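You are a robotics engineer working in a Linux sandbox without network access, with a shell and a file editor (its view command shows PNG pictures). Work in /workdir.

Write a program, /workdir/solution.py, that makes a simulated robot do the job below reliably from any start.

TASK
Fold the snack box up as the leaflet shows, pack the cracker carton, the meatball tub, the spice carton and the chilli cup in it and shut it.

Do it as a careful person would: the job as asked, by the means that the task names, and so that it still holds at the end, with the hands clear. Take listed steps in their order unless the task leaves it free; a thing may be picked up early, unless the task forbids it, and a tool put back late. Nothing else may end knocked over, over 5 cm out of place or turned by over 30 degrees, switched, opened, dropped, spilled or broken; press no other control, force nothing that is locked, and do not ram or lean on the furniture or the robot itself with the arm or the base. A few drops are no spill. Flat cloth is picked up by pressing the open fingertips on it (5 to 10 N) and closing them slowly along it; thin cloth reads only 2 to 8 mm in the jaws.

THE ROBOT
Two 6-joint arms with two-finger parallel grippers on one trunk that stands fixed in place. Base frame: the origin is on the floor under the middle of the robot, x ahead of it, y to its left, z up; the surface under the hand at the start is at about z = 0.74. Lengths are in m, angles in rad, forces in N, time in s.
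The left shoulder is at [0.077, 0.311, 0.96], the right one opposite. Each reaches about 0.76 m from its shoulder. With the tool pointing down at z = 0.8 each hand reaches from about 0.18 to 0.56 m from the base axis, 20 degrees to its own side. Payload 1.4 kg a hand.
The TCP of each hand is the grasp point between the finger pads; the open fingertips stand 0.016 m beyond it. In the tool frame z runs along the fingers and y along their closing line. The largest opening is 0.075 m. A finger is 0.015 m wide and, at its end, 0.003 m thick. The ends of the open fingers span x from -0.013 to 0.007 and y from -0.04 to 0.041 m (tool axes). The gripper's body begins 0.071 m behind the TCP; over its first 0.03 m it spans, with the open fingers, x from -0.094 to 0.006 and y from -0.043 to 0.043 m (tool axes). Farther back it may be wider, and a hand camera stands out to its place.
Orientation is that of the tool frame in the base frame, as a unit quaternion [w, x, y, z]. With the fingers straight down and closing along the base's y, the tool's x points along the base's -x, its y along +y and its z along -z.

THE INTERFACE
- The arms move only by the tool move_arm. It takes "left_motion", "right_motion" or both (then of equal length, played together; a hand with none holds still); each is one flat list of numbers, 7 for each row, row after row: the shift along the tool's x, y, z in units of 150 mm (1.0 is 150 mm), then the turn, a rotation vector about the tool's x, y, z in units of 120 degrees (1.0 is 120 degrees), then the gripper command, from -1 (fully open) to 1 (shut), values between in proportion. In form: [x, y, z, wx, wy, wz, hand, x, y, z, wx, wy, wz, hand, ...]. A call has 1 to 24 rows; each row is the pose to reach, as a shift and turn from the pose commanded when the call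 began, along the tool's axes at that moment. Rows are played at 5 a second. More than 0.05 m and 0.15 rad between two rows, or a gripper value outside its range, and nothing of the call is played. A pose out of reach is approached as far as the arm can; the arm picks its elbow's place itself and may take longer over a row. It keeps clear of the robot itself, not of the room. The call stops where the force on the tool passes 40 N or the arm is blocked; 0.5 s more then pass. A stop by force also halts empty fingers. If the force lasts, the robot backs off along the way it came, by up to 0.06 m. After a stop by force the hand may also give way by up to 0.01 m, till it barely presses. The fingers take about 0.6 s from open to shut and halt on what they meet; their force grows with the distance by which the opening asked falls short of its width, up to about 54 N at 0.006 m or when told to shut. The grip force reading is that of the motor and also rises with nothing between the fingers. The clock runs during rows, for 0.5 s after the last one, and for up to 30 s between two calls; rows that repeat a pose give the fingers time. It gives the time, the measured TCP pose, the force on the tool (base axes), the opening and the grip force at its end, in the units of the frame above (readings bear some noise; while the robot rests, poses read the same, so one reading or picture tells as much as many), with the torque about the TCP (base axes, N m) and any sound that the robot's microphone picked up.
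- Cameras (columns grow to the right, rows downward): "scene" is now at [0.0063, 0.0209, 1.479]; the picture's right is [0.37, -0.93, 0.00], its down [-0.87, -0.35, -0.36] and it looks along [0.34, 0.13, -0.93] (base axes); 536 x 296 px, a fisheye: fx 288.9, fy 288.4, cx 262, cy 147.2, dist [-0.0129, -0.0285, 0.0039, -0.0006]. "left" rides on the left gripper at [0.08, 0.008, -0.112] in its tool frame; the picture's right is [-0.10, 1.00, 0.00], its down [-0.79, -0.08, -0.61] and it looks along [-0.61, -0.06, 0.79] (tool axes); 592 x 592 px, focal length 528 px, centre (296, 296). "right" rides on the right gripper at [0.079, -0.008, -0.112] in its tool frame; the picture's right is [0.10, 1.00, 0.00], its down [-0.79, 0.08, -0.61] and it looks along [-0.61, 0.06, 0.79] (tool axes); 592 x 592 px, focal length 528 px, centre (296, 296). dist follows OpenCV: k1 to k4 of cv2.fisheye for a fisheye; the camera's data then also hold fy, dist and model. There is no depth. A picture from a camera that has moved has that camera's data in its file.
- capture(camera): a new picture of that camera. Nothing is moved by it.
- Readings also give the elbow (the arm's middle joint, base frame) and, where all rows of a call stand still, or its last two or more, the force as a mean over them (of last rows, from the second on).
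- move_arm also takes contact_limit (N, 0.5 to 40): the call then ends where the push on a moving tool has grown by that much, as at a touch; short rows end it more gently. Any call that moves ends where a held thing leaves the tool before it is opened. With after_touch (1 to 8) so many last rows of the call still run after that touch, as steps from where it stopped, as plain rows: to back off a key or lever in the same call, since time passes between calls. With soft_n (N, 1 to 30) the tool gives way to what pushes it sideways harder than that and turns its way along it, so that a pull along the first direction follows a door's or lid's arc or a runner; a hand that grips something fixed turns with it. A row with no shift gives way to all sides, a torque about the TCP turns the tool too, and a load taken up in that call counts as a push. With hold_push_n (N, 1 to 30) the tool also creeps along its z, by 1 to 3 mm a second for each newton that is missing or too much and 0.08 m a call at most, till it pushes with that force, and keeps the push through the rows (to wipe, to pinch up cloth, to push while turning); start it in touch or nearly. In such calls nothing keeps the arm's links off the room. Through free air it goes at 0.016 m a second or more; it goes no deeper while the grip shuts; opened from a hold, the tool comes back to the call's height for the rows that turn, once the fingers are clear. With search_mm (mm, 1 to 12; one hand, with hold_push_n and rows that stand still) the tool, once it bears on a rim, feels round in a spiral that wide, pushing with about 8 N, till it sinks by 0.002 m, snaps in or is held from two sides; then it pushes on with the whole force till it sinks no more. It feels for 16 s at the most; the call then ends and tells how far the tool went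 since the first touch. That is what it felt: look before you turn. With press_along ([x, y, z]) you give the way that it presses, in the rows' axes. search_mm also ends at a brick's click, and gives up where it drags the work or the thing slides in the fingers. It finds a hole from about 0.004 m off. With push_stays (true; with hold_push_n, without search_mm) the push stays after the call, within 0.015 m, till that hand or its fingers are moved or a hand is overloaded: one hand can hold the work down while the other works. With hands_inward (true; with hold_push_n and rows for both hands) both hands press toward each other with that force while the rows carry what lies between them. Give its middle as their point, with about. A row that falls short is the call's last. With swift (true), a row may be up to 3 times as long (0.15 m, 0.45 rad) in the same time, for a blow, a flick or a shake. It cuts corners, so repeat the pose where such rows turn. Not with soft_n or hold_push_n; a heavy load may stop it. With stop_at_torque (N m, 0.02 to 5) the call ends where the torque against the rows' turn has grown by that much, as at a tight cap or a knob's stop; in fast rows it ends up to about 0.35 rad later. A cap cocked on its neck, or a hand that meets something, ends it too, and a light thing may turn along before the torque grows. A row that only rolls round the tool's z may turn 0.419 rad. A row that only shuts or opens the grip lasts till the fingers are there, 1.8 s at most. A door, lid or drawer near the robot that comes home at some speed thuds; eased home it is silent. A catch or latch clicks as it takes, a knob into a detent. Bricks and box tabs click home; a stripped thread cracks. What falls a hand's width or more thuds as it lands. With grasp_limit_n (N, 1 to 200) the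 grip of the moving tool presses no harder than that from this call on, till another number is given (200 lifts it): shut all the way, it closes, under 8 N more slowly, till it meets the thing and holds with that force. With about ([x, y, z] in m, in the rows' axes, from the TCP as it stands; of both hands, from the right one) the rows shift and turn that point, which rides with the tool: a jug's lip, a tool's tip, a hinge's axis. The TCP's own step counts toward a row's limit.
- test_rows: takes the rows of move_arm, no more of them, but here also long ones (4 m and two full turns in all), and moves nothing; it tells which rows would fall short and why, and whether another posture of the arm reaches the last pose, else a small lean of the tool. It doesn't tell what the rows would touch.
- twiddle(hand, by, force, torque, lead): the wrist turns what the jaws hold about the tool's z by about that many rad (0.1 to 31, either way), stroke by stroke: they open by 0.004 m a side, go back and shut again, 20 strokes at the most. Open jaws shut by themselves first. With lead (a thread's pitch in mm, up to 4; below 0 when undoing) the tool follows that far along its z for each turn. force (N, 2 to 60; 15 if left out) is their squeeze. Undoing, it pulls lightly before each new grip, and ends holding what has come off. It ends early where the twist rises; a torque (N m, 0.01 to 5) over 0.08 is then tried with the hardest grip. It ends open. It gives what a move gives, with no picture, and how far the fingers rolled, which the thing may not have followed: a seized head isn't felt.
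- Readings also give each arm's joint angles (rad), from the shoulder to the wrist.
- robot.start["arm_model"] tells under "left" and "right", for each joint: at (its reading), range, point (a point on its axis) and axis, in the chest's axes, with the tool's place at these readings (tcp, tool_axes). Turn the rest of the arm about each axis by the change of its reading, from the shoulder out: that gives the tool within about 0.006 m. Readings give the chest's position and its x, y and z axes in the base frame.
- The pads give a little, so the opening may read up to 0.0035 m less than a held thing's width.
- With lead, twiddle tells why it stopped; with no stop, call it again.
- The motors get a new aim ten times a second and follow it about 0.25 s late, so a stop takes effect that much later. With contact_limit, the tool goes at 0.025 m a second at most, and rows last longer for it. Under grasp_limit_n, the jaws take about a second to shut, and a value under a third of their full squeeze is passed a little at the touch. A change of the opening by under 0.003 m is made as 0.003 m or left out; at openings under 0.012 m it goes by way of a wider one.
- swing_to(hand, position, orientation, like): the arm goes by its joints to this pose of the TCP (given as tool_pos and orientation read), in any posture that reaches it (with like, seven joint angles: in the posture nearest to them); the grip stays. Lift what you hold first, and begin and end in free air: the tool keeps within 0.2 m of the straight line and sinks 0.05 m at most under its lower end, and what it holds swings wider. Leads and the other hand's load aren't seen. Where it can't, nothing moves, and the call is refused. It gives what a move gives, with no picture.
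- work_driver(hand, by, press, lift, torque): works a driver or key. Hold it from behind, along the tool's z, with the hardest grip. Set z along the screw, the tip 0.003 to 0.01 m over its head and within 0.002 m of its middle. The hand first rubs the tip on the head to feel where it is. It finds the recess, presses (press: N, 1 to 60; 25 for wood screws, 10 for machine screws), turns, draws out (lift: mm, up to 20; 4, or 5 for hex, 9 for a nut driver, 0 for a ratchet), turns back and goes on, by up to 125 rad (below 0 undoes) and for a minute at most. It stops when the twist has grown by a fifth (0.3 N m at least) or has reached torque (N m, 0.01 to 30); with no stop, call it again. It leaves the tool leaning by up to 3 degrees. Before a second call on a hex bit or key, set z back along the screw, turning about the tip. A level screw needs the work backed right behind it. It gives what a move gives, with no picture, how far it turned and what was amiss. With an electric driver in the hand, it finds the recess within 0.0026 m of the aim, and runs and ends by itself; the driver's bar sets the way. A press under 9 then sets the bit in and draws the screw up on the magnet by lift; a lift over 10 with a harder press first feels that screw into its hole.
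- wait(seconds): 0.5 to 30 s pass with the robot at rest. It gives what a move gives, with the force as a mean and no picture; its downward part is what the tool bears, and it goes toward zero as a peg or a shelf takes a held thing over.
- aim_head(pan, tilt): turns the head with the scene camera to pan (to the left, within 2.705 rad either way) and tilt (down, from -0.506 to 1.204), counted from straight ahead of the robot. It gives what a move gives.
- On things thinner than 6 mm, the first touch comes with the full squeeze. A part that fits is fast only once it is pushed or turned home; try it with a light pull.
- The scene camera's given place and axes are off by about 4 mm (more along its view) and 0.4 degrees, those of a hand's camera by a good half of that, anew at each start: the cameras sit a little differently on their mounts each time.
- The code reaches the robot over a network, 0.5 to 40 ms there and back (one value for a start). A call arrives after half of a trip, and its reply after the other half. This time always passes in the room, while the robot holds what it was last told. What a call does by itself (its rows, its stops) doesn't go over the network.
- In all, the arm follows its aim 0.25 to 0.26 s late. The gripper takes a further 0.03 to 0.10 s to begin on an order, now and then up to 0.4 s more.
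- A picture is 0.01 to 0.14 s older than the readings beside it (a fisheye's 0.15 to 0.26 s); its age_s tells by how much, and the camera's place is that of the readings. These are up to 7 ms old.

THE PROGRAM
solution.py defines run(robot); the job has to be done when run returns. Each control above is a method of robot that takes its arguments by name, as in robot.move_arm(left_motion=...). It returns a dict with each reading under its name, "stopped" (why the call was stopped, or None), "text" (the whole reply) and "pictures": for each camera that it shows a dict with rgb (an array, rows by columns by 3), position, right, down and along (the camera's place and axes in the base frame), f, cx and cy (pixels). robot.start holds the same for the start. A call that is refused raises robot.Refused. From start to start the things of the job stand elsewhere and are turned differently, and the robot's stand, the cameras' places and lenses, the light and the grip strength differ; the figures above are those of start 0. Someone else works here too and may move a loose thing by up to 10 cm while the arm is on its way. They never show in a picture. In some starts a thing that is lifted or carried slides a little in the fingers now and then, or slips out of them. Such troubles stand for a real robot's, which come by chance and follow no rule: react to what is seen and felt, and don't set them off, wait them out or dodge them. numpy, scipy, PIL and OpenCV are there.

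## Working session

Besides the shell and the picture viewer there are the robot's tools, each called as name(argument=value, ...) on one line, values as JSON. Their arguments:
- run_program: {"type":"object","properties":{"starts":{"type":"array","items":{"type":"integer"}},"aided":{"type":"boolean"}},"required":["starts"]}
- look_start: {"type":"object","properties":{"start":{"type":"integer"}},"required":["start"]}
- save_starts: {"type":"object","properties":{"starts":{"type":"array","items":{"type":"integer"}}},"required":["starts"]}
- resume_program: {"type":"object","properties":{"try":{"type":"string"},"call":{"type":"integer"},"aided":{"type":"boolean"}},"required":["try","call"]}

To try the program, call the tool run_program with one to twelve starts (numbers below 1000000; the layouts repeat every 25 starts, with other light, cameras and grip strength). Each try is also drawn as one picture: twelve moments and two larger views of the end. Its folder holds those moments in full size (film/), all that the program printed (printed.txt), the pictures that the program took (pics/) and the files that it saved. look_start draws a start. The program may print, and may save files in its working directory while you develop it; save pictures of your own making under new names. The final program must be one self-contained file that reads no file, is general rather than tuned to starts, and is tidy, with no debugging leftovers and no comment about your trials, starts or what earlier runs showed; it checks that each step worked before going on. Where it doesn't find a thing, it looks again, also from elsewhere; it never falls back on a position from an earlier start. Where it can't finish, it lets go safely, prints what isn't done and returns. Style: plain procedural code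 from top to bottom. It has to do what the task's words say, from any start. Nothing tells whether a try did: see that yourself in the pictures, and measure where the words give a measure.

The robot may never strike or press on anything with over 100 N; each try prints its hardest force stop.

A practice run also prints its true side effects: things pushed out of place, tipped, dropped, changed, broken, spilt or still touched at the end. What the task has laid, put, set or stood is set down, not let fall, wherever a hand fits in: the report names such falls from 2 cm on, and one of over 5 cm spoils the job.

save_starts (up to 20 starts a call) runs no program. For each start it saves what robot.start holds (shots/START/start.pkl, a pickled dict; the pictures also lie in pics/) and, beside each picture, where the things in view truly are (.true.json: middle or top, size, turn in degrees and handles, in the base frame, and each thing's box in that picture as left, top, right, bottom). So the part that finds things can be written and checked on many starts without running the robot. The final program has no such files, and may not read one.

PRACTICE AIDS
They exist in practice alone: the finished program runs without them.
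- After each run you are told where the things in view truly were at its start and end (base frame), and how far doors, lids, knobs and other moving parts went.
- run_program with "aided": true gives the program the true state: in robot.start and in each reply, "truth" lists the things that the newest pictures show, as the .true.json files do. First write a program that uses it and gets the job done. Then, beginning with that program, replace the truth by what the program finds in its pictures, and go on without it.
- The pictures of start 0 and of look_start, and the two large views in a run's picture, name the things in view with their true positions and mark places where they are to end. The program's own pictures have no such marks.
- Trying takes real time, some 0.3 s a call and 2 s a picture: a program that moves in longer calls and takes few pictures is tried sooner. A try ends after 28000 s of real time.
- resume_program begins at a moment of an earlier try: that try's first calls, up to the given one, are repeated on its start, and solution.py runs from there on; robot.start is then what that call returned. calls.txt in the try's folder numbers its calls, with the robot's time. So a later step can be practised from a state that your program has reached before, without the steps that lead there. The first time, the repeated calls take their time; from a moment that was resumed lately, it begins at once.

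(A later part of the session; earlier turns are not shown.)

```bash
cd /workdir && cat src/g_hold.py src/k_job.py exp2/dev.py
```

```text
# ------------------------------------------------------------------ holding and shifting the box


def arrive(hand, goal):
    """Come through free air to an aim by the box, and see from there that the box is still where it was."""
    if abs(read_width(hand) - goal["width"]) > 4:
        set_jaws(hand, goal["width"])
    swing(hand, goal, rest=2)
    if S["calibrated"]:
        view = snap(hand)
        adjust([view], [], (12, 7), leeway=(3, 0.005))
        match_card(view, 6)
        if view["support"][1].sum() < 0.3 * (len(view["support"][1]) - 30):
            raise Trouble("the box is not where it was")


def press(hand, spot, axes, force):
    """Come down on a spot of the box lightly with the shut fingers, then bear on it."""
    goal = at(spot, axes)
    arrive(hand, moved(goal, 45 * Z))
    move(hand, [moved(goal, 15 * Z)])
    move(hand, [moved(goal, -3 * Z), moved(goal, -3 * Z, force=-force * Z)], step=5)
    move(hand, [dict(goal, tip=read_tip(hand), force=-force * Z)])


def reaching(hand, spot, toward, by, roll=0):
    """Tool axes for a spot of the box, leant by so much, or otherwise where the arm's reach or the trunk needs it."""
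    def margin(axes):
        goal = at(spot, axes)
        return min(0, spare(hand, goal) - 0.15, (trunk_room(hand, joints_for(hand, goal), 0) - 20) / 200)

    return max([lean(toward, angle, roll) for angle in (*range(by, 50, 3), *range(by, -21, -3))], key=margin)


def hold_front():
    """The left hand holds the box down by its flat front wall."""
    press("left", (0, 95, 2), reaching("left", (0, 95, 2), 115, 32), 14)


def hold_wall_top(x=0, by=35, force=12):
    press("left", (x, 77, 53), tilted(-12, by), force)


def hold_wall():
    """The left hand grips the rolled front wall and bears down on it."""
    goal = at((5, 78, 28), tilted(-28, 0), 35)
    arrive("left", moved(goal, 60 * Z))
    move("left", [goal, dict(goal, width=15)])
    move("left", [dict(goal, width=9, squeeze=9)], rest=3, grasp_limit_n=25)
    move("left", [dict(goal, width=9, squeeze=9, force=-8 * Z)])


def let_go(hand):
    """Take the load off a hand where it stands, open what it grips and draw it back."""
    goal, width = S["aim"][hand], read_width(hand)
    here = aim(read_tip(hand), goal["axes"], width)
    if goal["force"].any():
        move(hand, [dict(here, width=goal["width"], squeeze=goal["squeeze"])], step=15)
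    if goal["squeeze"] or (width > 1 and S["reply"][hand + "_grasp_force"] > 3):
        here = dict(here, width=min(OPEN, width + 20))
        move(hand, [here], rest=2)
    move(hand, [moved(backed(here, 3), 3 * Z), moved(backed(here, 25), 25 * Z)], step=15)


def ways_with_box(hands, place):
    """The ways along which these hands go with the box to a new place; the box is then taken to be there."""
    first, turn = S["box"], rot(Z, -S["box"][2])
    held = {hand: dict(S["aim"][hand], tip=to_box(S["aim"][hand]["tip"]), axes=turn @ S["aim"][hand]["axes"]) for hand in hands}
    ways = {hand: [] for hand in hands}
    for S["box"] in np.linspace(first, place, 3 + int(np.linalg.norm((place - first) * [1, 1, 4]) / 10)):
        for hand, goal in held.items():
            ways[hand].append(at(**goal))
    return ways


def slide(place):
    """Slide the flat blank under both hands; where the left one doesn't reach it, the right one draws it nearer."""
    front, back = (0, 145, 3), (0, -200, 3)
    toward = bearing(to_box(shoulder("left")) - front)
    if spare("left", at(front, reaching("left", front, toward, 15))) > 0.1:
        press("right", back, reaching("right", back, bearing(to_box(shoulder("right")) - back), 0), 9)
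        press("left", front, reaching("left", front, toward, 15), 7)
        hands = HANDS
    else:
        press("right", (0, -40, 2), reaching("right", (0, -40, 2), bearing(to_box(shoulder("right"))), 0), 9)
        hands, place = ["right"], vec(*place[:2], S["box"][2])
    work(ways_with_box(hands, place + 0.08 * (place - S["box"])), close=4)
    for hand in hands:
        let_go(hand)


def side_grip(end, y=0, leaning=0, height=25):
    s = ENDS[end]
    return end + " side", (s * (90.5 + height), y), 90 + s * (90 + leaning), -s


def take(grip, force, room=45, opening=30):
    """Pinch a panel with the right hand."""
    arrive("right", backed(pinching(grip, width=opening), room))
    close_on(grip, force, opening)


def close_on(grip, force, opening=30):
    move("right", [pinching(grip, width=opening)], step=20)
    for _ in range(3):
        move("right", [pinching(grip)], rest=3, grasp_limit_n=force)
        if read_width("right") < 4:
            return
    raise Trouble("the jaws did not close on the " + grip[0])


def carry(place):
    """Move the box by the upright side that is the easier to reach."""
    shift = np.r_[place[:2] - S["box"][:2], 0]
    grips = [side_grip(end, 10, height=30) for end in ENDS if S["angles"][end + " side"] > 60]
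    grip = max(grips, key=lambda grip: min(spare("right", moved(pinching(grip), t * shift)) for t in (0, 1)))
    take(grip, 30)
    play(ways_with_box(["right"], place))
    let_go("right")


# ------------------------------------------------------------------ the job

# For each stage of the work: between which places (x, y, yaw) the box is to stand, and how far it then reaches toward the board.
STATIONS = {"near side": ((385, -255, -5), (410, -215, 5), 225), "far side": ((360, -255, -5), (400, -215, 5), 225),
            "roll": ((355, -215, -5), (390, -185, 5), 118), "back": ((355, -235, -5), (390, -195, 5), 105),
            "far wing": ((363, -215, -23), (387, -185, -13), 105), "near wing": ((413, -205, -8), (437, -175, 2), 105)}


def station(stage):
    """The limits of the box's place at a stage of the work: in the hands' reach, on the table, clear of board and leaflet."""
    low, high = np.array(STATIONS[stage][:2], float)
    high[1] = min(high[1], S["board"][:, 1].min() - STATIONS[stage][2])
    low[1] = min(low[1], high[1] - 25)
    if stage == "near side":
        low[0] = max(low[0], S["edge"] + 162)
        high[0] = low[0] + 28
    high[0] = np.clip(S["things"]["leaflet"][:, 0].min() - 160, low[0] + 16, high[0])
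    return low, high


def free_hands():
    for hand in HANDS:
        try:
            let_go(hand)
        except Trouble as trouble:
            print("While letting go:", trouble)


def attempt(panels, step, *arguments):
    """Do a step that moves the box or these panels, free the hands if it goes wrong, and see what came of it."""
    before = dict(S["angles"])
    try:
        step(*arguments)
    except Trouble as trouble:
        print("Trying again:", trouble)
        free_hands()
    look([name for name in CREASES if name in panels or abs(S["angles"][name] - before[name]) > 10], before)


def bring_to(stage):
    low, high = station(stage)
    for tries in range(7):
        leeway = max(0, tries - 2) * vec(2, 3, 1)
        if (S["box"] > low - leeway).all() and (S["box"] < high + leeway).all():
            return
        upright = any(S["angles"][end + " side"] > 60 for end in ENDS)
        attempt([], carry if upright else slide, (low + high) / 2)
    raise Trouble("the box could not be moved to where it can be worked on")


def fold(panel, least, stage, step, *arguments):
    """Repeat a step till the panel stands at the least angle."""
    for _ in range(4):
        if S["angles"][panel] < least:
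            bring_to(stage)
            attempt([panel], step, *arguments)
    if S["angles"][panel] < least:
        raise Trouble("the " + panel + " does not stay folded")


def learn_hands(count):
    """Calibrate both hands on the flat blank, and once more if the blank was moved meanwhile."""
    for _ in range(4):
        find_box([S["angles"]])
        was, errors = S["box"], {camera: known.copy() for camera, known in S["errors"].items()}
        try:
            for hand in HANDS:
                calibrate(hand, count)
                park()
            find_box([S["angles"]])
            if (abs(S["box"] - was) < (2.5, 2.5, 1)).all():
                S["calibrated"] = True
                return
        except Trouble as trouble:
            print("Trying again:", trouble)
        S["errors"] = errors
    raise Trouble("the hands' cameras could not be calibrated")


def get_ready():
    survey()
    learn_hands(6)
    bring_to("near side")
    learn_hands(11)


def fold_up():
    for end in ("near", "far"):
        fold(end + " side", 13, end + " side", lift_side, end)
        fold(end + " side", 70, end + " side", raise_side, end)
    for end in ENDS:
        fold(end + " front ear", 68, "far side", turn_front_ear, end)
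    fold("front wall", 30, "far side", raise_front_wall)
    fold("inner wall", 70, "roll", roll_front_wall)
    for end in ENDS:
        fold(end + " back ear", 60, "back", turn_back_ear, end)
        fold(end + " back ear", 84, "back", flatten_back_ear, end)
    fold("back wall", 15, "back", raise_back_wall)
    fold("lid", 28, "back", raise_lid)
    for end in ENDS:
        fold(end + " wing", 42, end + " wing", turn_wing, end)
        fold(end + " wing", 88, end + " wing", flatten_wing, end)
    fold("flap", 45, "near wing", turn_flap)


def run(robot):
    begin(robot)
    get_ready()
    fold_up()
"""dev harness: loads src/*.py into one namespace, logs calls with the truth, saves state after every look"""
import sys,glob,pickle,copy,traceback,time,os
for _f in sorted(glob.glob('/workdir/src/*.py')): exec(compile(open(_f).read(),_f,'exec'),globals())
np.set_printoptions(precision=1,suppress=True,linewidth=200)
D={}
NM={'Sf':'far side','Sn':'near side','Eff':'far front ear','Efn':'near front ear','FW':'front wall','WT':'wall top','IW':'inner wall','Ebf':'far back ear','Ebn':'near back ear','BW':'back wall','L':'lid','Wf':'far wing','Wn':'near wing','LF':'flap'}
AB={v:k for k,v in NM.items()}
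SH={'right side':'Sn','left side':'Sf','right front ear':'Efn','left front ear':'Eff','right back ear':'Ebn','left back ear':'Ebf','front wall':'FW','wall top':'WT','inner wall':'IW','back wall':'BW','lid':'L','lid flap':'LF','right lid wing':'Wn','left lid wing':'Wf'}
def true_angles(T=None): T=T or D['truth']; return {NM[v]:T['snack box '+k]['now'] for k,v in SH.items() if 'snack box '+k in T}
def true_box(T=None): b=(T or D['truth'])['snack box']; return vec(b['centre'][0]*1000,b['centre'][1]*1000,wrap(b['yaw']-180))
def where():
    return '>'.join(f'{f.name}:{f.lineno}' for f in traceback.extract_stack() if '/src/' in f.filename and f.name not in('move','play','run','attempt','fold','fold_up','call','get_ready'))
def state(T=None):
    T=T or D['truth']
    if 'snack box' not in T: return ''
    A=true_angles(T); return ' '.join(f'{k}={A[v]:.0f}' for k,v in NM.items() if abs(A.get(v,0))>0.6)+' box %.0f %.0f y%.0f'%tuple(true_box(T))+' z%.0f t%s'%(T['snack box']['centre'][2]*1000-741,T['snack box']['tilt'])
_call=call
def call(name,**a):
    r=_call(name,**a); D['n']+=1
    for t in r.get('truth',[]): D['truth'][t['name']]=t
    e={k:v for k,v in r.items() if k not in('pictures','arm_model','truth','text')}; e.update(n=D['n'],name=name,truth=dict(D['truth']),where=where(),sent0=dict(S.get('sent',{})),args=a)
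    if name=='move_arm':
        try: e['hands']={h:(to_box(read_tip(h)),to_box(read_tip(h,1)),to_box(read_tip(h,-1)),read_width(h),r[h+'_grasp_force']) for h in HANDS}; e['moved']=[h for h in HANDS if h+'_motion' in a]
        except KeyError: pass
    if name=='capture': D['last']=r['pictures'][a['camera']]
    D['log'].append(e)
    if name in('move_arm','swing_to','wait'):
        for l in r['text'].split('\n'):
            if l and not l.startswith(('left_','right_','chest','head','time_s','left joints','right joints','truth','stops so far')): print('\n  >>',D['n'],e['where'],l[:110])
    return r
_play=play
def play(ways,*a,**k):
    _play(ways,*a,**k)
    if D['log']: D['log'][-1]['push']={h:(read_push(h,S['aim'][h]['finger'])@rot(Z,S['box'][2]),to_box(S['aim'][h]['tip']),S['aim'][h]['finger']) for h in HANDS}
def plain(): return copy.deepcopy({k:v for k,v in S.items() if k not in('robot','reply')})
def mark(tag=''):
    D['marks'][D['n']]=(plain(),{k:v for k,v in S['reply'].items() if k not in('pictures','text','truth')},dict(D['truth']),D['fold'])
def pack_view(v): return dict(camera=v['camera'],picture=dict(v['lens'],rgb=cv2.imencode('.png',v['lens']['rgb'])[1]),clear=np.packbits(v['clear']))
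_fit=fit_box
def fit_box(views,doubtful):
    s=plain(); ok=_fit(views,doubtful)
    if not os.environ.get('DRY'): pickle.dump((s,[pack_view(v) for v in views],doubtful,dict(D['truth'])),open('fit%03d.pkl'%D['n'],'wb'))
    if not ok: print('  fit not borne out',len(views),support(views),[(AB[n],support(views,[n])) for n in doubtful])
    return ok
_look=look
def look(doubtful=(),before=None):
    t=time.time()
    try: _look(doubtful,before)
    except Trouble as e:
        if not D['truth'] or not D['cheat']: raise
        print('  LOOK FAILED',e)
    if D['truth']:
        A=true_angles(); err={AB[n]:round(S['angles'][n]-A[n]) for n in A if abs(S['angles'][n]-A[n])>3}
        off=S['box']-true_box()-(S.get('gauge',0))
        print(D['n'],'t=%.0f'%S['reply']['time_s'],state(),'| off',off,err or '','%.0fs'%(time.time()-t))
        if D['cheat'] and S['calibrated']:
            S['angles'].update({n:A[n] for n in A if abs(S['angles'][n]-A[n])>6})
            if (abs(off)>[8,8,3]).any(): print('  CHEAT pose'); S['box']=true_box()+S.get('gauge',0)
    else: print(D['n'],'t=%.0f'%S['reply']['time_s'],' '.join(f"{k}={S['angles'][v]:.0f}" for k,v in NM.items() if abs(S['angles'][v])>2),'box',S['box'])
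    mark()
_cal=calibrate
def calibrate(h,c):
    t=time.time(); v=_cal(h,c); e=S['errors'][h]
    if D['truth']: S['gauge']=S['box']-true_box()
    print(D['n'],'cal',h,len(v),support(v),'joints',np.degrees(e[:6]),'base',e[12:15],'lag',np.degrees(S['lag'][h]).round(2),'nudge %.2f'%np.std([x['nudge'][:3] for x in v]),'%.0fs'%(time.time()-t))
_survey=survey
def survey():
    _survey(); L=S['things']['leaflet']; print(D['n'],'survey edge',S['edge'],'board low %.0f'%S['board'][:,1].min(),'leaflet',L[0,:2],L[-41,:2],'box',S['box'],state()); mark()
_attempt=attempt
def attempt(panels,step,*a):
    key=(step.__name__,str(a)); D['tries'][key]=D['tries'].get(key,0)+1
    if step.__name__ not in('carry','slide') and D['tries'][key]>D['most']: raise Trouble('dev: too many tries of %s'%(key,))
    print('#',D['n'],step.__name__,*[np.round(x) if isinstance(x,np.ndarray) else x for x in a],end=' '); return _attempt(panels,step,*a)
_fold=fold
def fold(panel,*a):
    D['fold']+=1
    if D['stop'] and D['stop']==a[2].__name__: raise Trouble('dev stop')
    if D['fold']>=D['first']: _fold(panel,*a)
def go(robot,at=None,cheat=True,stop=None,body=None,most=2):
    if not os.environ.get('DRY'): sys.stdout=open('log.txt','w',buffering=1)
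    D.update(n=0,log=[],truth={},marks={},fold=0,first=0,cheat=cheat,stop=stop,tries={},most=most); t=time.time(); g=globals()
    for x in robot.start.get('truth',[]): D['truth'][x['name']]=x
    if at:
        D['marks']={k:v for k,v in pickle.load(open(glob.glob(f'/workdir/runs/{at[0]}*')[0]+'/marks.pkl','rb')).items() if k<=at[1]}
        s,r,D['truth'],D['first']=copy.deepcopy(D['marks'][at[1]]); D['n']=at[1]
        g['begin']=lambda robot:(S.update(s),S.update(robot=robot,reply=robot.start if 'left_tool_pos' in robot.start else r))
        if D['first']: g['get_ready']=lambda:None
    try:
        if body: begin(robot); body()
        else: run(robot)
    except Exception as e: print('FAIL',e,'' if isinstance(e,Trouble) else traceback.format_exc()[-900:])
    finally:
        print('END',D['n'],'t=%.0f'%S['reply']['time_s'],'real %.0fs'%(time.time()-t),state())
        pickle.dump(D['marks'],open('marks.pkl','wb')); pickle.dump(D['log'],open('log.pkl','wb'))
```

```bash
cd /workdir && cat src/h_fold.py
```

```text
# ------------------------------------------------------------------ folding


def lift_side(end):
    """Hook the back ear between the fingertips, edge to edge, and tip it up; its side comes along."""
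    s, y = ENDS[end], -104

    def hooked(tip, tilt, width, finger, down=0.0, squeeze=0):
        return at(tip, lean(0, -s * tilt), width, finger, (0, 0, -down), squeeze)

    arrive("right", hooked((s * 145, y, 60), -4, 66, s))
    hold_front()
    move("right", [hooked((s * 145, y, 22), -4, 66, s)], rest=2, grasp_limit_n=7.5)
    move("right", [hooked((s * 145, y, 1), -4, 66, s), hooked((s * 145, y, 0), -4, 66, s, 3)], step=4)
    floor = to_box(read_tip("right", s))[2]
    work({"right": [at((s * 138, y, floor), lean(0, 4 * s), 66, s, (-2 * s, 0, -2))]}, firm=3, close=3)
    outer = vec(*to_box(read_tip("right", s))[:2], floor)
    closing = zip(np.r_[np.arange(66, 42, -2.5), 43.5, 43.5, 43.5], [-3.5, -2.7, -1.9, -1, 0] + [1] * 8, [2, 5, 9] + [12] * 10)
    play({"right": [hooked(outer, -4, 66, s, 3, 66)] + [hooked(outer + [-s * width, 0, 2], tilt, width, -s, down, width)
                                                       for width, tilt, down in closing]})
    inner = vec(*to_box(read_tip("right", s))[:2], floor) - 43 * s * X
    for _ in range(4):
        if read_width("right") > 41:
            move("right", [hooked(inner, 1, 43, -s, 9, 43)], step=4, rest=2, grasp_limit_n=22)
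        if read_width("right") < 43.5:
            break
    if not 41 < read_width("right") < 44:
        raise Trouble("the fingertips did not catch the " + end + " side")
    inner = vec(*to_box(read_tip("right", -s))[:2], floor + 1)
    move("right", [hooked(inner, 6, 43, -s, 12, 43)], turn=3)
    for tilt, down in ((12, 8), (25, 2), (40, 2), (48, 2)):
        move("right", [hooked(inner + tilt / 12 * Z, tilt, 43, -s, down, 43)], turn=4)
    inner, up = to_box(read_tip("right", -s)), -lean(0, -s * 48)[:, 2]
    move("right", [hooked(inner + Z, 48, 43, -s, 0, 43)], rest=1)
    move("right", [hooked(inner + out * up + rise * Z, tilt, width, -s)
                   for out, rise, tilt, width in ((2, 0, 48, 48), (10, 0, 45, 50), (20, 8, 36, 50), (20, 45, 10, 50))], step=10)
    S["angles"][end + " side"] = 20
    let_go("left")


def raise_side(end):
    """Sweep the lifted side up by its edge, turn it far inward in the jaws and press its crease."""
    s, name, y = ENDS[end], end + " side", -40
    now, aslant = S["angles"][name], 82
    deep = min(19, 49 * np.sin(np.radians(now)) - 2)

    def behind_edge(angle, width, push=0.0):
        axes = lean(0, s * (90 - aslant))
        tip = on_panel(name, (s * 140.4, y, 0), {name: angle}) + deep * axes[:, 2]
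        return at(tip, axes, width, s, push * vec(-s, 0, 0.15), 5 * (width == 2))

    def on_face(angle, tool, width=2, push=(0, 0)):
        tip = on_panel(name, (s * (140.4 - deep), y, 0), {name: angle})
        return at(tip, lean(0, s * (90 - tool)), width, s, push[0] * rot(Y, s * push[1]) @ -Z, 5 * (width == 2))

    arrive("right", moved(behind_edge(now, 45), (9 * s, 0, 55)))
    hold_front()
    move("right", [moved(behind_edge(now, 45), (9 * s, 0, 12))], grasp_limit_n=50)
    move("right", [moved(behind_edge(now, 45), 8 * s * X), behind_edge(now, 45, 1.5)], step=4)
    sweep = [behind_edge(*values) for values in np.linspace((now, 45, 2.2), (max(now, 66), 22, 3), 12)]
    closing = [behind_edge(aslant, width, 2.5) for width in (15, 8, 2, 2, 2, 2, 2)]
    play(braced("right", sweep + closing))
    if not 0.8 < read_width("right") < 4:
        raise Trouble("the jaws did not catch the " + name)
    move("right", [on_face(angle, angle, push=(2, 0)) for angle in np.linspace(aslant, 130, 7)])
    pressing = steps(S["aim"]["right"], [on_face(130, 130, 2, (7, 30)), on_face(132, 132, 27, (10, 30)), on_face(135, 105, 30, (11, 27)),
                                         on_face(140, 80, 30, (14, 20)), on_face(152, 76, 30, (22, 15))], 10, 5.5)
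    play(braced("right", pressing + pressing[-1:] * 3))
    play(braced("right", steps(pressing[-1], [on_face(135, 80, 30, (5, 25)), on_face(115, 85, 30), on_face(85, 90, 35)], 8, 5.5)))
    S["angles"][name] = 85
    move("right", [moved(S["aim"]["right"], 40 * Z)])
    let_go("left")


def crease(grip, peak, hold, giving=None):
    """Pinch a panel, turn it about its crease up to the peak and ease it back; other panels give by so many degrees."""
    name, now, rest = grip[0], dict(S["angles"]), 0.55 * peak - 3

    def turned(angle, width=2):
        share = np.clip((angle - 60) / (peak - 60), 0, 1)
        return pinching(grip, {name: angle, **{other: now[other] + share * by for other, by in (giving or {}).items()}}, width)

    arrive("right", backed(turned(now[name], 35), 45))
    hold()
    close_on(grip, 40, 35)
    move("right", [turned(angle) for angle in np.r_[np.linspace(now[name], peak, 16), np.linspace(peak, rest, 8)]], turn=8)
    S["angles"][name] = rest
    move("right", [turned(rest, 25)], rest=1)
    move("right", [backed(turned(rest, 25), 40)], step=20)
    let_go("left")


def flatten(name, spot, along, slant, flip, away, hold):
    """Set the jaws across the V of a panel and its parent and shut them, so that the crease keeps a right angle.

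    spot lies on the crease; the fingers point along it, slanted toward the V's opening, and come from the direction away.
    """
    parent, hinge, out, outline = PANELS[name]
    out, length, now = vec(*out, 0), max((vec(*outline) - hinge) @ out), S["angles"][name]
    turn, shift = panel_frames(S["angles"])[parent]

    def astride(angle, extra=0, force=0, back=0):
        gape = np.radians(180 - angle)
        low, high = -31 * out, (length if length < 45 else 31) * (Z * np.sin(gape) - out * np.cos(gape))
        split = max(np.arctan2((high - low) @ out, (high - low) @ Z), gape / 4)
        closing, opening = out * np.sin(split) + Z * np.cos(split), Z * np.sin(split) - out * np.cos(split)
        deep = max(low @ opening, high @ opening) + 5
        first, last = -deep * np.tan(split) - 1.2, min(length, deep / np.cos(gape - split)) * np.sin(gape - split) + 1.2
        tip = vec(*spot, CARD / 2) + (deep - 6) * opening + (first + last) / 2 * closing + back * away
        axes = facing(along * np.cos(np.radians(slant)) + opening * np.sin(np.radians(slant)), flip * np.cross(along, opening))
        return at(turn @ tip + shift, turn @ axes, min(OPEN, last - first + extra), 0, -force * turn @ out)

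    arrive("right", astride(now, 20, back=55))
    hold()
    move("right", [astride(now, 12)], grasp_limit_n=45)
    play({"right": [astride(angle, force=1.8) for angle in np.r_[np.arange(now, 174, 6), [174] * 3]]})
    play({"right": [astride(angle) for angle in (160, 145, 130, 115, 100)] + [astride(88, 15)] * 2})
    S["angles"][name] = 92
    move("right", [astride(88, 15, back=55)])
    let_go("left")


def turn_front_ear(end):
    s, side = ENDS[end], end + " side"
    spot = (-70 * s, 170, 2)
    axes = reaching("left", spot, 112, 34, -90) if s > 0 else reaching("left", spot, 90, 34)
    crease((end + " front ear", (s * 122, 123), 90 + 90 * s, -1), 152, lambda: press("left", spot, axes, 12),
           {side: max(0, 88 - S["angles"][side])})


def raise_front_wall():
    """The right hand tips the box, the left fingers slip under the inner wall's edge and push the front wall up."""
    grip = side_grip("far", -50, -22)
    take(grip, 40)
    held, pivot, tipping = S["aim"]["right"], from_box([0, -324, 0]), rot(rot(Z, S["box"][2]) @ X, 5)
    move("right", [dict(held, tip=pivot + tipping @ (held["tip"] - pivot) + 6 * Z, axes=tipping @ held["axes"])], step=10)
    set_jaws("left", 0)
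    swing("left", at((0, 212, 60), tilted(-30, 42)))
    move("left", [at((0, 205, 20), tilted(-30, 42))], step=10)
    move("left", [at((0, 166, 12), tilted(-30, 42))], step=5)
    move("right", [held, pinching(grip, {"far side": 84}, force=-14 * Z)], step=10)

    def on_arc(angle, radius, by, inward):
        out, up = rot(X, angle) @ Y, rot(X, angle) @ Z
        return at(BASE_Y * Y + radius * out, tilted(-30, by), force=2 * up - inward * out)

    arc = ((8, 88, 42, 0.8), (26, 84, 42, 0.8), (47, 78, 40, 0.6), (65, 75, 36, 0.3), (80, 74, 33, 0), (98, 75, 30, 0))
    play(braced("left", steps(S["aim"]["left"], [on_arc(*values) for values in arc], 7, 5.5)))
    shove("left", [on_arc(*arc[-1])], 4)
    move("left", [dict(on_arc(angle, 75, by, 0), force=0 * Z) for angle, by in ((80, 33), (60, 42), (45, 42))], step=10)
    move("left", [at((0, 175, 65), tilted(-30, 42))])
    S["angles"].update({"front wall": 48, **curled(15)})
    let_go("right")


def roll_front_wall():
    """Stand the front wall up and roll the inner wall over the ears, down into the box."""
    grip, now = side_grip("far", -50, -22), S["angles"]

    def rolling(wall, curl, off=0):
        slope = wall + curl
        folds = {"front wall": wall, "wall top": min(90, 0.85 * curl), "inner wall": curl - min(90, 0.85 * curl)}
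        tip, inside = (on_panel("inner wall", (0, 174, z - off), folds) for z in (-1, 0))
        by, width, force = (np.interp(slope, (60, 105, 118, 135, 150, 165, 180, 195), values) for values in (
            (42, 28, 28, 22, 16, 10, 5, 0), (0, 0, 5, 25, 45, 55, 55, 50), (1, 2, 3, 3, 5, 5, 6, 4)))
        return at(tip, tilted(-30, by), width, -1, (off == 0) * force * (inside - tip))

    wall, curl = now["front wall"], min(105, now["wall top"] + now["inner wall"])
    take(grip, 40)
    move("right", [pinching(grip, {"far side": 84}, force=-14 * Z)], step=10)
    arrive("left", rolling(wall, curl, 40))
    move("left", [rolling(wall, curl, 5)], step=10)
    shove("left", [rolling(angle, curl) for angle in np.linspace(wall, 90, 6)], 5)
    move("right", [pinching(grip, {"far side": 89}, force=-16 * Z)], step=10)
    for angle in np.linspace(curl, 105, 7)[1:]:
        shove("left", [rolling(90, angle)], 9)
    S["angles"].update({"front wall": 90, **curled(180)})
    for z, width in ((36, 44), (28, 39), (22, 35), (17, 30)):
        shove("left", [at((0, 83 - width, z), tilted(-30, 0), width, -1, -5 * Z)], 10, close=2)
    for width in (22, 15):
        move("left", [at((0, 83, 16), tilted(-30, 0), width, 1, -3 * Z)], step=5, rest=1, grasp_limit_n=12)
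    move("left", [at((0, 83, 18), tilted(-30, 0), 9, 1, -2 * Z, 9)], rest=5)
    move("left", [at((0, 78, 20), tilted(-30, 0), 22)], rest=2)
    move("left", [at((0, 78, 75), tilted(-30, 0), 22)])
    press_wall_home()
    let_go("right")


def press_wall_home():
    """Press on the rolled wall's top, which sends its tabs into their slots."""
    set_jaws("left", 0)
    for force in (2, 5, 8, 12, 16):
        move("left", [at((0, 75, 53), tilted(-20, 10), force=-force * Z)], step=6)
    let_go("left")


def turn_back_ear(end):
    s = ENDS[end]
    crease((end + " back ear", (s * 122, -121), 90 + 90 * s, 1), 150, hold_wall_top)


def flatten_back_ear(end):
    s = ENDS[end]
    flatten(end + " back ear", (s * 120.5, -EAR_Y), -s * X, 0, s, s * X, hold_wall_top)


def raise_back_wall():
    """Pitch the box up about its back crease; the table holds the back wall down."""
    take(side_grip("far", -45, 37, 27), 55, room=60, opening=25)
    held, pivot, axis = S["aim"]["right"], from_box([0, -BASE_Y, 1]), rot(Z, S["box"][2]) @ X

    def pitched(angle, down):
        return dict(held, tip=pivot + rot(axis, angle) @ (held["tip"] - pivot), axes=rot(axis, angle) @ held["axes"], force=-down * Z)

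    move("right", [pitched(angle, min(5, angle / 12)) for angle in np.r_[6:91:6, 83:54:-7]])
    move("right", [pitched(angle, 0) for angle in np.linspace(50, 0, 8)])
    S["angles"].update({"back wall": 27, "lid": 4})
    let_go("right")


def raise_lid():
    """Pinch the flap, stand the lid upright and push down along it, which creases it at the back wall."""
    grip, wall, lid = ("flap", (0, -308), 34, 1), S["angles"]["back wall"], S["angles"]["lid"]

    def standing(wall_angle, slope, force=(0, 0, 0), width=2):
        return pinching(grip, {"back wall": wall_angle, "lid": slope - wall_angle}, width, force)

    take(grip, 40, room=55, opening=50)
    move("right", [standing(*angles) for angles in np.linspace((wall, wall + lid), (50, 90), 9)[1:]])
    move("right", [standing(angle, 90, -down * Z) for angle, down in ((30, 3), (10, 6), (0, 8))])
    move("right", [standing(0, slope, (0, 0.1 * (97 - slope), -8.5)) for slope in (105, 120)])
    move("right", [standing(0, 90, -6 * Z), standing(10, 90, -3 * Z), standing(25, 88)])
    S["angles"].update({"back wall": 23, "lid": 43})
    move("right", [standing(25, 88, width=30)], rest=1)
    move("right", [backed(standing(25, 88, width=30), 45)], step=20)


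def turn_wing(end):
    s = ENDS[end]
    crease((end + " wing", (s * 116, -248), 90 if s > 0 else 62, 1), 112, hold_wall)


def flatten_wing(end):
    s = ENDS[end]
    flatten(end + " wing", (s * WING_X, -246), Y, 25 * (s < 0), s, unit(s * X - Z), hold_wall)


def turn_flap():
    crease(("flap", (0, -308), 54, 1), 118, lambda: hold_wall_top(10, 50, 16), {"lid": -10, "back wall": -13})
```

```bash
cd /workdir && cat src/d_see.py src/e_look.py src/f_survey.py
```

```text
# ------------------------------------------------------------------ cameras


def picture_pose(picture):
    axes = Rotation.from_matrix(np.c_[picture["right"], picture["down"], picture["along"]]).as_matrix()
    return 1000 * vec(*picture["position"]), axes


def view_of(camera, picture):
    """A picture with its colours balanced, and with where the arms were when it was taken."""
    rgb = cv2.GaussianBlur(picture["rgb"].astype(np.float32), (0, 0), 0.6 if camera == "scene" else 0.8)
    coarse = cv2.blur(rgb, (7, 7))[::7, ::7].reshape(-1, 3) + 1
    cast = np.log(coarse[coarse[:, 1] > 40] / coarse[coarse[:, 1] > 40, 1:2])
    warmth = cast[:, 0] - cast[:, 2]
    rgb /= np.exp(np.median(cast[warmth < np.percentile(warmth, 5) + 0.15], axis=0)).astype(np.float32)
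    place, axes = picture_pose(picture)
    slope = np.hypot(*np.gradient(np.log(rgb[..., 0] + 15)))
    busy = cv2.GaussianBlur(slope, (0, 0), 0.8 if camera == "scene" else 2) - cv2.GaussianBlur(slope, (0, 0), 8)
    view = {"camera": camera, "lens": picture, "rgb": rgb, "warm": rgb[..., 0] - rgb[..., 2], "busy": busy,
            "pose": (place, axes), "nudge": np.zeros(6)}
    if camera in HANDS:
        offset, turn = S["mount"][camera]
        view["q"] = joints_at(camera, place - axes @ turn.T @ offset, axes @ turn.T)
    view["clear"] = clear_of_arms(view, rgb.shape[:2])
    return view


def snap(camera):
    return view_of(camera, call("capture", camera=camera)["pictures"][camera])


def camera_pose(view):
    if view["camera"] in HANDS:
        tcp, tool = true_pose(view["camera"], view["q"])
        offset, turn = S["mount"][view["camera"]]
        place, axes = tcp + tool @ offset, tool @ turn
    else:
        place, axes = view["pose"]
    slip = S["errors"][view["camera"]][18:24] + view["nudge"]
    return place + axes @ slip[:3], axes @ spin(slip[3:])


def project(view, points):
    """Pixel places of points of the base frame."""
    (place, axes), lens = camera_pose(view), view["lens"]
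    ray = (points - place) @ axes
    flat = ray[..., :2] / np.maximum(ray[..., 2:], 1)
    if "dist" in lens:
        angle = np.arctan(np.linalg.norm(flat, axis=-1, keepdims=True))
        flat = unit(flat) * angle * np.polyval([*lens["dist"][::-1], 1], angle**2)
    return flat * [lens["f"], lens.get("fy", lens["f"])] + [lens["cx"] - 0.5, lens["cy"] - 0.5]


def sample(image, pixels):
    pixels = np.float32(pixels)
    return cv2.remap(image, pixels[..., 0], pixels[..., 1], cv2.INTER_LINEAR)


def clear_of_arms(view, size):
    """The picture's pixels that show no arm."""
    (place, axes), f = camera_pose(view), view["lens"]["f"]
    clear = np.ones(size, np.uint8)
    for hand in HANDS:
        own = hand == view["camera"]
        middles, radii = arm_balls(hand, view["q"] if own else read_joints(hand), OPEN if own else read_width(hand), true=True)
        clear[int(0.78 * size[0]):] *= not own
        for part in BALL_GROUPS:
            seen = part[((middles[part] - place) @ axes[:, 2] > radii[part] + 10)]
            rims = middles[seen, None] + radii[seen, None, None] * (CIRCLE @ axes.T)
            if len(seen):
                cv2.fillConvexPoly(clear, cv2.convexHull(np.int32(project(view, rims).reshape(-1, 2).clip(-5000, 5000))), 0)
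    return cv2.erode(clear, np.ones((int(f / 50),) * 2), borderValue=0)


def top_view(view, image, height=0):
    """The image as it lies on a level plane at this height over the table; rows go with x and columns with y."""
    return sample(image, project(view, TOP_GRID + (TABLE + height) * Z))


CIRCLE = vec(*[heading(degrees) for degrees in range(0, 360, 30)])
TOP_STEP = 3
TOP_GRID = np.moveaxis(np.mgrid[0:960:TOP_STEP, -840:660:TOP_STEP, 0:1], 0, -1)[:, :, 0].astype(float)


# ------------------------------------------------------------------ seeing the box

SLOTS = [[(s * 32, 72), (s * 68.6, 72), (s * 68.6, 76.5), (s * 32, 76.5)][::s] for s in (1, -1)]
MAP_ORIGIN = vec(-150, -335)
LEEWAY = (0.6, 0.0015)


def blank_map():
    """The flat blank in half millimetres: each panel's number, or -1."""
    chart = np.full((1060, 600), -1, np.int8)
    for number, outline in [*enumerate(panel[3] for panel in PANELS.values()), *[(-1, slot) for slot in SLOTS]]:
        cv2.fillPoly(chart, [np.int32(32 * (vec(*outline) - MAP_ORIGIN))], number, shift=4)
    return chart


def panel_at(points):
    column, row = np.moveaxis(np.int32(np.clip(2 * (points[..., :2] - MAP_ORIGIN) + 0.5, 0, [599, 1059])), -1, 0)
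    return BLANK[row, column]


def rim_points():
    """Points along the panels' outlines: their panel, place, outward direction and whether the edge is a cut one."""
    rows = []
    for number, outline in [*enumerate(panel[3] for panel in PANELS.values()), *[(0, slot) for slot in SLOTS]]:
        for a, b in zip(vec(*outline), np.roll(outline, -1, 0)):
            length, (x, y) = np.linalg.norm(b - a), unit(b - a)
            for t in np.linspace(2, length - 2, int(length / 4)) * (length >= 8):
                rows.append([number, *(a + t * vec(x, y)), 0, -y, x, 0])
    numbers, places, outward = np.int32(rows)[:, 0], vec(*rows)[:, 1:4], vec(*rows)[:, 4:]
    return numbers, places, outward, panel_at(places + outward) < 0


BLANK = blank_map()
RIM_PANEL, RIM, RIM_OUT, RIM_CUT = rim_points()


def placed_panels():
    """Turns and shifts that take the flat blank's points into the base frame, by panel number."""
    turns, shifts = zip(*panel_frames(S["angles"]).values())
    return rot(Z, S["box"][2]) @ np.array(turns), from_box(shifts)


def placed(panels, numbers, points):
    return np.einsum("nij,nj->ni", panels[0][numbers], points) + panels[1][numbers]


def first_hit(panels, eye, points):
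    """The panel that the line of sight through each point meets first (or -1), and how far beyond the point."""
    turns, shifts = panels
    start = np.einsum("pi,pij->pj", eye - shifts, turns)[:, None]
    rays = unit(points - eye) @ turns
    far = (CARD * (start[..., 2] > CARD / 2) - start[..., 2]) / (rays[..., 2] + 1e-9)
    far[(far < 0) | (panel_at(start + far[..., None] * rays) != np.arange(len(turns))[:, None])] = np.inf
    return np.where(np.isinf(far.min(0)), -1, far.argmin(0)), far.min(0) - np.linalg.norm(points - eye, axis=1)


def card_edges(view):
    """The rim points that this view should show, and which of them show as a line rather than as the end of the card."""
    panels, eye = placed_panels(), camera_pose(view)[0]
    turns = panels[0][RIM_PANEL]
    local = np.einsum("ni,nij->nj", eye - panels[1][RIM_PANEL], turns) - RIM
    flat = RIM + CARD * Z * (local[:, 2:] > CARD / 2)
    points, out = placed(panels, RIM_PANEL, flat), np.einsum("nij,nj->ni", turns, RIM_OUT)
    pixels = project(view, points)
    along = unit(project(view, points + np.cross(out, turns[:, :, 2])) - pixels)
    normals = along[:, ::-1] * [1, -1]
    scale = ((project(view, points + out) - pixels) * normals).sum(1)
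    thick = abs(((project(view, points + CARD * turns[:, :, 2]) - pixels) * normals).sum(1))
    inward = out * (2.5 / np.maximum(abs(scale), 0.01))[:, None]
    inner, outer = (first_hit(panels, eye, points + s * inward)[0] for s in (-1, 1))
    bare, level = RIM_CUT & (first_hit(panels, eye, points)[1] > -3), turns[:, 2, 2] > 0.9
    fluted = bare & ((local * RIM_OUT).sum(1) > 0) & (thick > 1.5)
    apart = bare & (inner == RIM_PANEL) & (outer >= 0) & (abs((turns[:, :, 2] * panels[0][outer, :, 2]).sum(1)) < 0.8)
    line = (fluted | apart) & ~level
    flat[line & fluted, 2] = CARD / 2
    keep = (line | (inner == RIM_PANEL) & ((outer < 0) | fluted)) & (sample(view["clear"], pixels[None])[0] > 0)
    pixels = project(view, placed(panels, RIM_PANEL, flat))
    return np.flatnonzero(keep), flat[keep], pixels[keep], (normals * np.sign(scale)[:, None])[keep], line[keep]


def find_edges(view, pixels, normals, line, reach):
    """Where, within reach along each normal, the card's colour ends or a line lies, and whether it is plain enough."""
    if not len(pixels):
        return pixels, np.zeros(0, bool)
    offsets = np.arange(-reach - 2, reach + 2.1, 0.5)
    spots = pixels[:, None] + offsets[:, None] * normals[:, None]
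    warm, busy = (np.mean([sample(view[image], spots + aside * normals[:, None, ::-1] * [1, -1]) for aside in (-2, 0, 2)], axis=0)
                  for image in ("warm", "busy"))
    plain = np.where(line[:, None], busy[:, 3:-3] / 0.006, warm[:, 1:-5] - warm[:, 5:-1])
    peaks = (plain[:, 1:-1] >= plain[:, :-2]) & (plain[:, 1:-1] > plain[:, 2:])
    worth = peaks * np.minimum(plain[:, 1:-1], 0.7 * plain.max(1, keepdims=True)) / (1 + (offsets[4:-4] / reach)**2)
    rows, best = np.arange(len(pixels)), worth.argmax(1)
    before, peak, after = (plain[rows, best + i] for i in range(3))
    offset = offsets[4:-4][best] + 0.25 * np.clip((before - after) / np.minimum(before - 2 * peak + after, -1e-3), -2, 2)
    least = np.where(line, 1, np.maximum(5, 0.22 * warm[rows, best + 1]))
    return pixels + offset[:, None] * normals, peaks[rows, best] & (peak > least)


def misfit_of(view, rims, flat, spots, normals):
    return lambda: ((project(view, placed(placed_panels(), RIM_PANEL[rims], flat)) - spots) * normals).sum(1)


def match_card(view, reach):
    """Pair the box's expected edges with those in the picture; returns what tells how far they lie apart."""
    rims, flat, pixels, normals, line = card_edges(view)
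    spots, found = find_edges(view, pixels, normals, line, max(1.5, reach * (0.4 if view["camera"] == "scene" else 1)))
    view["support"] = rims, found
    return misfit_of(view, rims[found], flat[found], spots[found], normals[found])


def own_knobs(view, leeway):
    """A view's camera may be off by itself, by about the leeway in mm and rad."""
    return [(view["nudge"], i, 0, leeway[i // 3]) for i in range(6)]


def slopes_of(misfit, knobs):
    """The misfit, and how it changes when each knob (holder, key, expected value, spread) is turned by its spread."""
    now, slopes = misfit(), []
    for holder, key, _, spread in knobs:
        holder[key] += spread / 1000
        slopes.append(1000 * (misfit() - now))
        holder[key] -= spread / 1000
    return now, np.array(slopes)


def adjust(views, knobs, reaches, match=match_card, leeway=LEEWAY):
    """Turn the knobs till the model's edges lie on those of the views."""
    shared = len(knobs)
    knobs = knobs + [knob for view in views for knob in own_knobs(view, leeway)]
    for reach in reaches:
        misfits = [match(view, reach) for view in views]
        for _ in range(2):
            weight, pull = np.eye(len(knobs)), vec(*[(usual - holder[key]) / spread for holder, key, usual, spread in knobs])
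            for number, misfit in enumerate(misfits):
                own = np.r_[:shared, shared + 6 * number + np.arange(6)]
                now, slopes = slopes_of(misfit, [knobs[i] for i in own])
                trusted = slopes / (1 + (4 * now / reach)**2) / (reach / 2)**2
                weight[np.ix_(own, own)] += trusted @ slopes.T
                pull[own] -= trusted @ now
            for (holder, key, _, spread), change in zip(knobs, np.linalg.solve(weight, pull)):
                holder[key] += spread * change


def card_mask(view):
    red, green, blue = np.moveaxis(view["rgb"] + 3, -1, 0)
    return (red > 1.25 * blue) & (red < 2.6 * blue) & (green > 0.66 * red) & (green > 1.08 * blue) & (red > 35)


def search_box(view, yaws, within=1000):
    """The place and yaw at which the box, folded as it is, covers the card in this view best, and how well."""
    evidence = top_view(view, view["clear"] * np.where(card_mask(view), 1, -1).astype(np.float32))
    evidence, eye, was = np.pad(evidence, 125), camera_pose(view)[0], S["box"]
    allowed, results = np.linalg.norm(TOP_GRID[..., :2] - was[:2], axis=-1) < within, []
    for yaw in yaws:
        S["box"] = vec(*was[:2], yaw)
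        panels, shape = placed_panels(), np.zeros((251, 251), np.float32)
        for number, (_, _, _, outline) in enumerate(PANELS.values()):
            corners = placed(panels, [number] * len(outline), np.c_[outline, np.ones(len(outline))])
            shadow = eye + (corners - eye) * (TABLE - eye[2]) / (corners[:, 2:] - eye[2])
            cv2.fillPoly(shape, [np.int32(16 * ((shadow[:, 1::-1] - was[1::-1]) / TOP_STEP + 125))], 1, shift=4)
        cover = np.where(allowed, cv2.matchTemplate(evidence, shape, cv2.TM_CCORR), -np.inf)
        results.append((cover.max(), cover.max() / shape.sum(), *TOP_GRID[np.unravel_index(cover.argmax(), cover.shape)][:2], yaw))
    S["box"] = was
    return vec(*max(results)[2:]), max(results)[1]


# ------------------------------------------------------------------ looking

USUAL_ERRORS = vec(*[0] * 7, 0.0005, 0.002, 0.009, 0.009, 0, *[0] * 12)
ERROR_SPREAD = vec(*[0.02] * 3, *[0.05] * 3, 1e-6, 0.002, 0.003, 0.012, 0.015, 0.01, *[12] * 3, *[0.012] * 3, *[2.5] * 3, *[0.004] * 3)
PARKED = {"left": aim([250, 500, 980], lean(225, 15, -90), OPEN), "right": aim([200, -600, 980], lean(115, 15, -90), OPEN)}


def park():
    for hand in HANDS:
        if np.linalg.norm(S["aim"][hand]["tip"] - PARKED[hand]["tip"]) > 5:
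            swing(hand, PARKED[hand])


def outlooks(hand, targets, count, far):
    """Aims in free air from which the hand's camera sees one of the targets steeply from above."""
    chance, room, goals = np.random.default_rng(S.setdefault("looks", 0)), room_around(hand, OPEN), []
    offset, turn = S["mount"][hand]
    S["looks"] += 1
    for _ in range(4000):
        axes = lean(*chance.uniform([0, 0, 0], [360, 50, 360]))
        sight = axes @ turn @ unit(vec(0, -0.2, 1))
        goal = aim(chance.choice(targets) - chance.uniform(*far) * sight + axes @ (FINGER_END * Z - offset), axes, OPEN)
        if sight[2] < -0.64 and spare(hand, goal) > 0.2 and room(joints_for(hand, goal)) > 35:
            goals.append(goal)
            if len(goals) == count:
                break
    return goals


def telling_views(hand, goals, knobs, count, haste):
    """Those of the aims whose pictures together tell most about the knobs, in a short round."""
    news, q, known, chosen = [], joints_for(hand, S["aim"][hand]), np.eye(len(knobs)), []
    for goal in goals:
        view = {"camera": hand, "lens": S["lens"][hand], "q": joints_for(hand, goal), "nudge": np.zeros(6)}
        view["clear"] = clear_of_arms(view, (int(2 * view["lens"]["cy"]), int(2 * view["lens"]["cx"])))
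        slopes = slopes_of(misfit_of(view, *card_edges(view)[:4]), knobs + own_knobs(view, LEEWAY))[1] / 3
        shared, own = slopes[:-6], slopes[-6:]
        news.append((shared @ shared.T - shared @ own.T @ np.linalg.solve(own @ own.T + np.eye(6), own @ shared.T), view["q"], goal))
    for _ in range(min(count, len(news))):
        gains = [np.linalg.slogdet(known + told)[1] - haste * np.linalg.norm(place - q) for told, place, _ in news]
        chosen.append(news.pop(np.argmax(gains)))
        known = known + chosen[-1][0]
    while chosen:
        _, q, goal = chosen.pop(np.argmin([np.linalg.norm(place - q) for _, place, _ in chosen]))
        yield goal


def snap_from(hand, goal):
    """A view from this aim, or None where the arm doesn't get there."""
    if read_width(hand) < OPEN - 3:
        set_jaws(hand, OPEN)
    try:
        swing(hand, goal, rest=3)
    except Trouble:
        return None
    return snap(hand)


def support(views, panels=tuple(PANELS), afresh=True):
    """How many points of the panels' cut edges the views show where they are expected, and how many they should show."""
    for view in views * afresh:
        match_card(view, 3)
    rims, found = (np.concatenate(part) for part in zip(*[view["support"] for view in views]))
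    among = RIM_CUT[rims] & np.isin(RIM_PANEL[rims], [list(PANELS).index(name) for name in panels])
    return int(found[among].sum()), int(among.sum())


def register(view):
    """Find by how much the camera of this view is off, the box's place being known. Tells whether that worked."""
    seeming, (place, axes) = search_box(view, S["box"][2] + np.arange(-8, 9, 2), 60)[0], camera_pose(view)
    turn = rot(Z, S["box"][2] - seeming[2])
    moved = turn @ (place - [*seeming[:2], 0]) + [*S["box"][:2], 0]
    view["nudge"][:] = *((moved - place) @ axes), *unspin(axes.T @ turn @ axes)
    adjust([view], [], (20, 14, 8, 5, 3), leeway=(15, 0.05))
    found, expected = support([view])
    return found > max(40, 0.7 * expected)


def calibrate(hand, count):
    """Learn where the hand truly is, and how its joints drag, from views of the flat blank."""
    errors, views, drags = S["errors"][hand], [], []
    knobs = [(errors, i, USUAL_ERRORS[i], ERROR_SPREAD[i]) for i in range(24)]
    for _ in range(3):
        for goal in telling_views(hand, outlooks(hand, card_points(), 70, (200, 330)), knobs, count - len(views), 0):
            view = snap_from(hand, goal)
            if view and register(view):
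                views.append(view)
                drags.append((joints_at(hand, *S["sent"][hand]) - view["q"]) * S["sense"][hand])
                adjust(views, knobs, (4,))
        if len(views) >= 0.8 * count:
            adjust(views, knobs, (3, 2))
            S["lag"][hand] = np.clip(np.median(drags, axis=0), 0, 3 * USUAL_LAG)
            return views
    raise Trouble("the " + hand + " hand's camera does not show the blank well enough")


def agreement(views):
    found, expected = support(views)
    return found - 0.5 * expected


def place_knobs():
    return [(S["box"], i, S["box"][i], spread) for i, spread in enumerate((15, 15, 8))]


def doubt(name, doubtful):
    return 40 if name in doubtful else 1 if abs(S["angles"][name]) < 3 else 4


def angle_knobs(doubtful):
    return [(S["angles"], name, S["angles"][name], doubt(name, doubtful)) for name in CREASES]


def find_box(folds):
    """Park the arms and find the box in the scene picture; it is folded in one of these ways."""
    park()
    view, was, results = snap("scene"), S["box"], []
    for angles in folds:
        S["box"], S["angles"] = was, dict(angles)
        S["box"] = search_box(view, was[2] + np.arange(-45, 46, 3), 250)[0]
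        adjust([view], place_knobs(), (8, 4))
        results.append((agreement([view]), S["box"], S["angles"]))
    _, S["box"], S["angles"] = max(results, key=lambda result: result[0])
    return view


def choose(views, guesses, spread):
    """Take that of the guessed angles with which the box's edges agree best with the views."""
    usual, worth = dict(S["angles"]), []
    for guess in guesses:
        S["angles"].update(guess)
        worth.append(agreement(views) - 2 * (sum(guess[name] - usual[name] for name in guess) / spread)**2)
    S["angles"].update(guesses[np.argmax(worth)])


def scan(views, name, spread):
    angles = S["angles"][name] + np.arange(-4 * spread, 4 * spread + 1, 2 if name in ("lid", "back wall") else 4)
    choose(views, [{name: angle} for angle in np.unique(np.clip(angles, -10, 165))], spread)


def fit_box(views, doubtful):
    """Fit the box's place and angles to the views. Tells whether they bear the result out."""
    adjust(views, place_knobs(), (16, 10, 6))
    for name in CREASES:
        found, expected = support(views, [name])
        if name == "wall top":
            if "front wall" in doubtful:
                choose(views, [curled(curl) for curl in range(0, 185 if S["angles"]["front wall"] > 70 else 125, 4)], 60)
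        elif name in doubtful and name != "inner wall":
            scan(views, name, 40)
        elif found < 0.7 * (expected - 4):
            scan(views, name, 6)
    adjust(views, place_knobs() + angle_knobs(doubtful), (6, 4, 3))
    seen = [support(views)] + [support(views, family(name), False) for name in doubtful]
    return all(found > max(8, 0.6 * expected) for found, expected in seen)


def measure(views, doubtful, hands):
    """Add views from these hands, one after the other, till they tell how the box stands."""
    targets = [from_box(on_panel(name, [*np.mean(PANELS[name][3], axis=0), 1])) for name in ["base", *doubtful]]
    for hand in hands:
        goals = outlooks(hand, targets, 24, (230, 380))
        more = [snap_from(hand, goal) for goal in telling_views(hand, goals, place_knobs() + angle_knobs(doubtful), 2, 0.7)]
        views += [view for view in more if view]
        if any(more) and fit_box(views, doubtful):
            return
        swing(hand, PARKED[hand])
    raise Trouble("the pictures do not show how the box stands")


def look(doubtful=(), before=None):
    """Measure where the box stands and how it is folded; before holds the angles that it had before the last step."""
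    view = find_box([S["angles"]] + [before] * bool(doubtful))
    if S["calibrated"]:
        measure([view], doubtful, ("right", "left", "right", "left"))


# ------------------------------------------------------------------ the surroundings

LEAFLET = vec(193, 420, 265)  # how far it leans back, its width and its height
BOARD_TOP = 9


def brightness(view):
    return np.log(view["rgb"].mean(2) + 10)


def find_table_edge(view):
    """The x from which on the table lies: the farthest line across the top view at which the brightness steps."""
    image = top_view(view, np.where(view["clear"] & ~card_mask(view), brightness(view), np.nan).astype(np.float32))
    steps_seen = [0]
    for slope in np.linspace(-0.06, 0.06, 13):
        sheared = cv2.warpAffine(image, np.float32([[1, 0, 0], [slope, 1, -200 * slope]]), image.shape[::-1])[:130, 100:380]
        step = sheared[2:] - sheared[:-2]
        strong = np.maximum((step > 0.08).sum(1), (step < -0.08).sum(1)) > np.maximum(40, 0.7 * np.isfinite(step).sum(1))
        steps_seen += list(TOP_STEP * np.flatnonzero(strong))
    return max(steps_seen)


def leaflet_points(x, y, yaw, across, up):
    return vec(x, y, TABLE) + np.stack([up, across, up], -1) * LEAFLET @ rot(Z, yaw).T


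def find_leaflet(view):
    """Points all over the leaflet: the leaning sheet whose rim is brighter than what lies beside it."""
    image, best = np.where(view["clear"], brightness(view), np.nan).astype(np.float32), (-np.inf,)
    run, ends = np.linspace(0.02, 0.98, 16), np.ones(16)
    across, up = np.r_[run - 0.5, -ends / 2, ends / 2], np.r_[0 * ends, run * 0.8, run * 0.8]
    inward = np.r_[0 * ends, ends, -ends] * 0.015, np.r_[ends, 0 * ends, 0 * ends] * 0.02
    places = np.mgrid[480:840:5, -540:160:6, 0:1].reshape(3, -1, 1).transpose(1, 2, 0)
    for yaw in range(-36, 37, 2):
        inner, outer = (sample(image, project(view, places + leaflet_points(0, 0, yaw, across + s * inward[0], up + s * inward[1])))
                        for s in (1, -1))
        scores = np.nan_to_num(np.clip(inner - outer, -0.15, 0.15) - 0.04).sum(1)
        best = max(best, (scores.max(), *places[scores.argmax(), 0, :2], yaw))
    return leaflet_points(*best[1:], *np.mgrid[-0.5:0.51:0.025, 0:1.01:0.025].reshape(2, -1))


def board_mask(view):
    red, green, blue = np.moveaxis(view["rgb"] + 3, -1, 0)
    return (green > 2.2 * blue) & (red > green) & (red < 1.7 * green)


def find_board(view):
    """The outline of the yellow board that the goods stand on."""
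    yellow = top_view(view, np.uint8(board_mask(view)), BOARD_TOP)
    _, labels, sizes, _ = cv2.connectedComponentsWithStats(cv2.morphologyEx(yellow, cv2.MORPH_OPEN, np.ones((2, 2))))
    if len(sizes) < 2:
        raise Trouble("the goods' board is not in view")
    return cv2.boxPoints(cv2.minAreaRect(np.float32(TOP_GRID[labels == 1 + sizes[1:, 4].argmax(), :2])))


def board_points(height):
    a, b, c, d = np.c_[S["board"], [TABLE + height] * 4]
    return np.linspace(np.linspace(a, b, 25), np.linspace(d, c, 25), 25).reshape(-1, 3)


def survey():
    """With the arms out of the way, find the blank, the leaflet, the board and the table's edge."""
    S["box"], S["angles"] = vec(400, -200, 0), dict.fromkeys(CREASES, 0.0)
    park()
    for pan, tilt in ((0, 1.12), (-0.25, 1.18), (0.25, 1.05)):
        call("aim_head", pan=pan, tilt=tilt)
        view = snap("scene")
        S["box"], cover = search_box(view, range(-180, 180, 3))
        if cover > 0.7:
            adjust([view], place_knobs(), (8, 4))
            S["edge"], S["board"] = find_table_edge(view), find_board(view)
            S["things"] = {"leaflet": find_leaflet(view), "board": board_points(35)}
            return
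    raise Trouble("the flat box is not in view")
```

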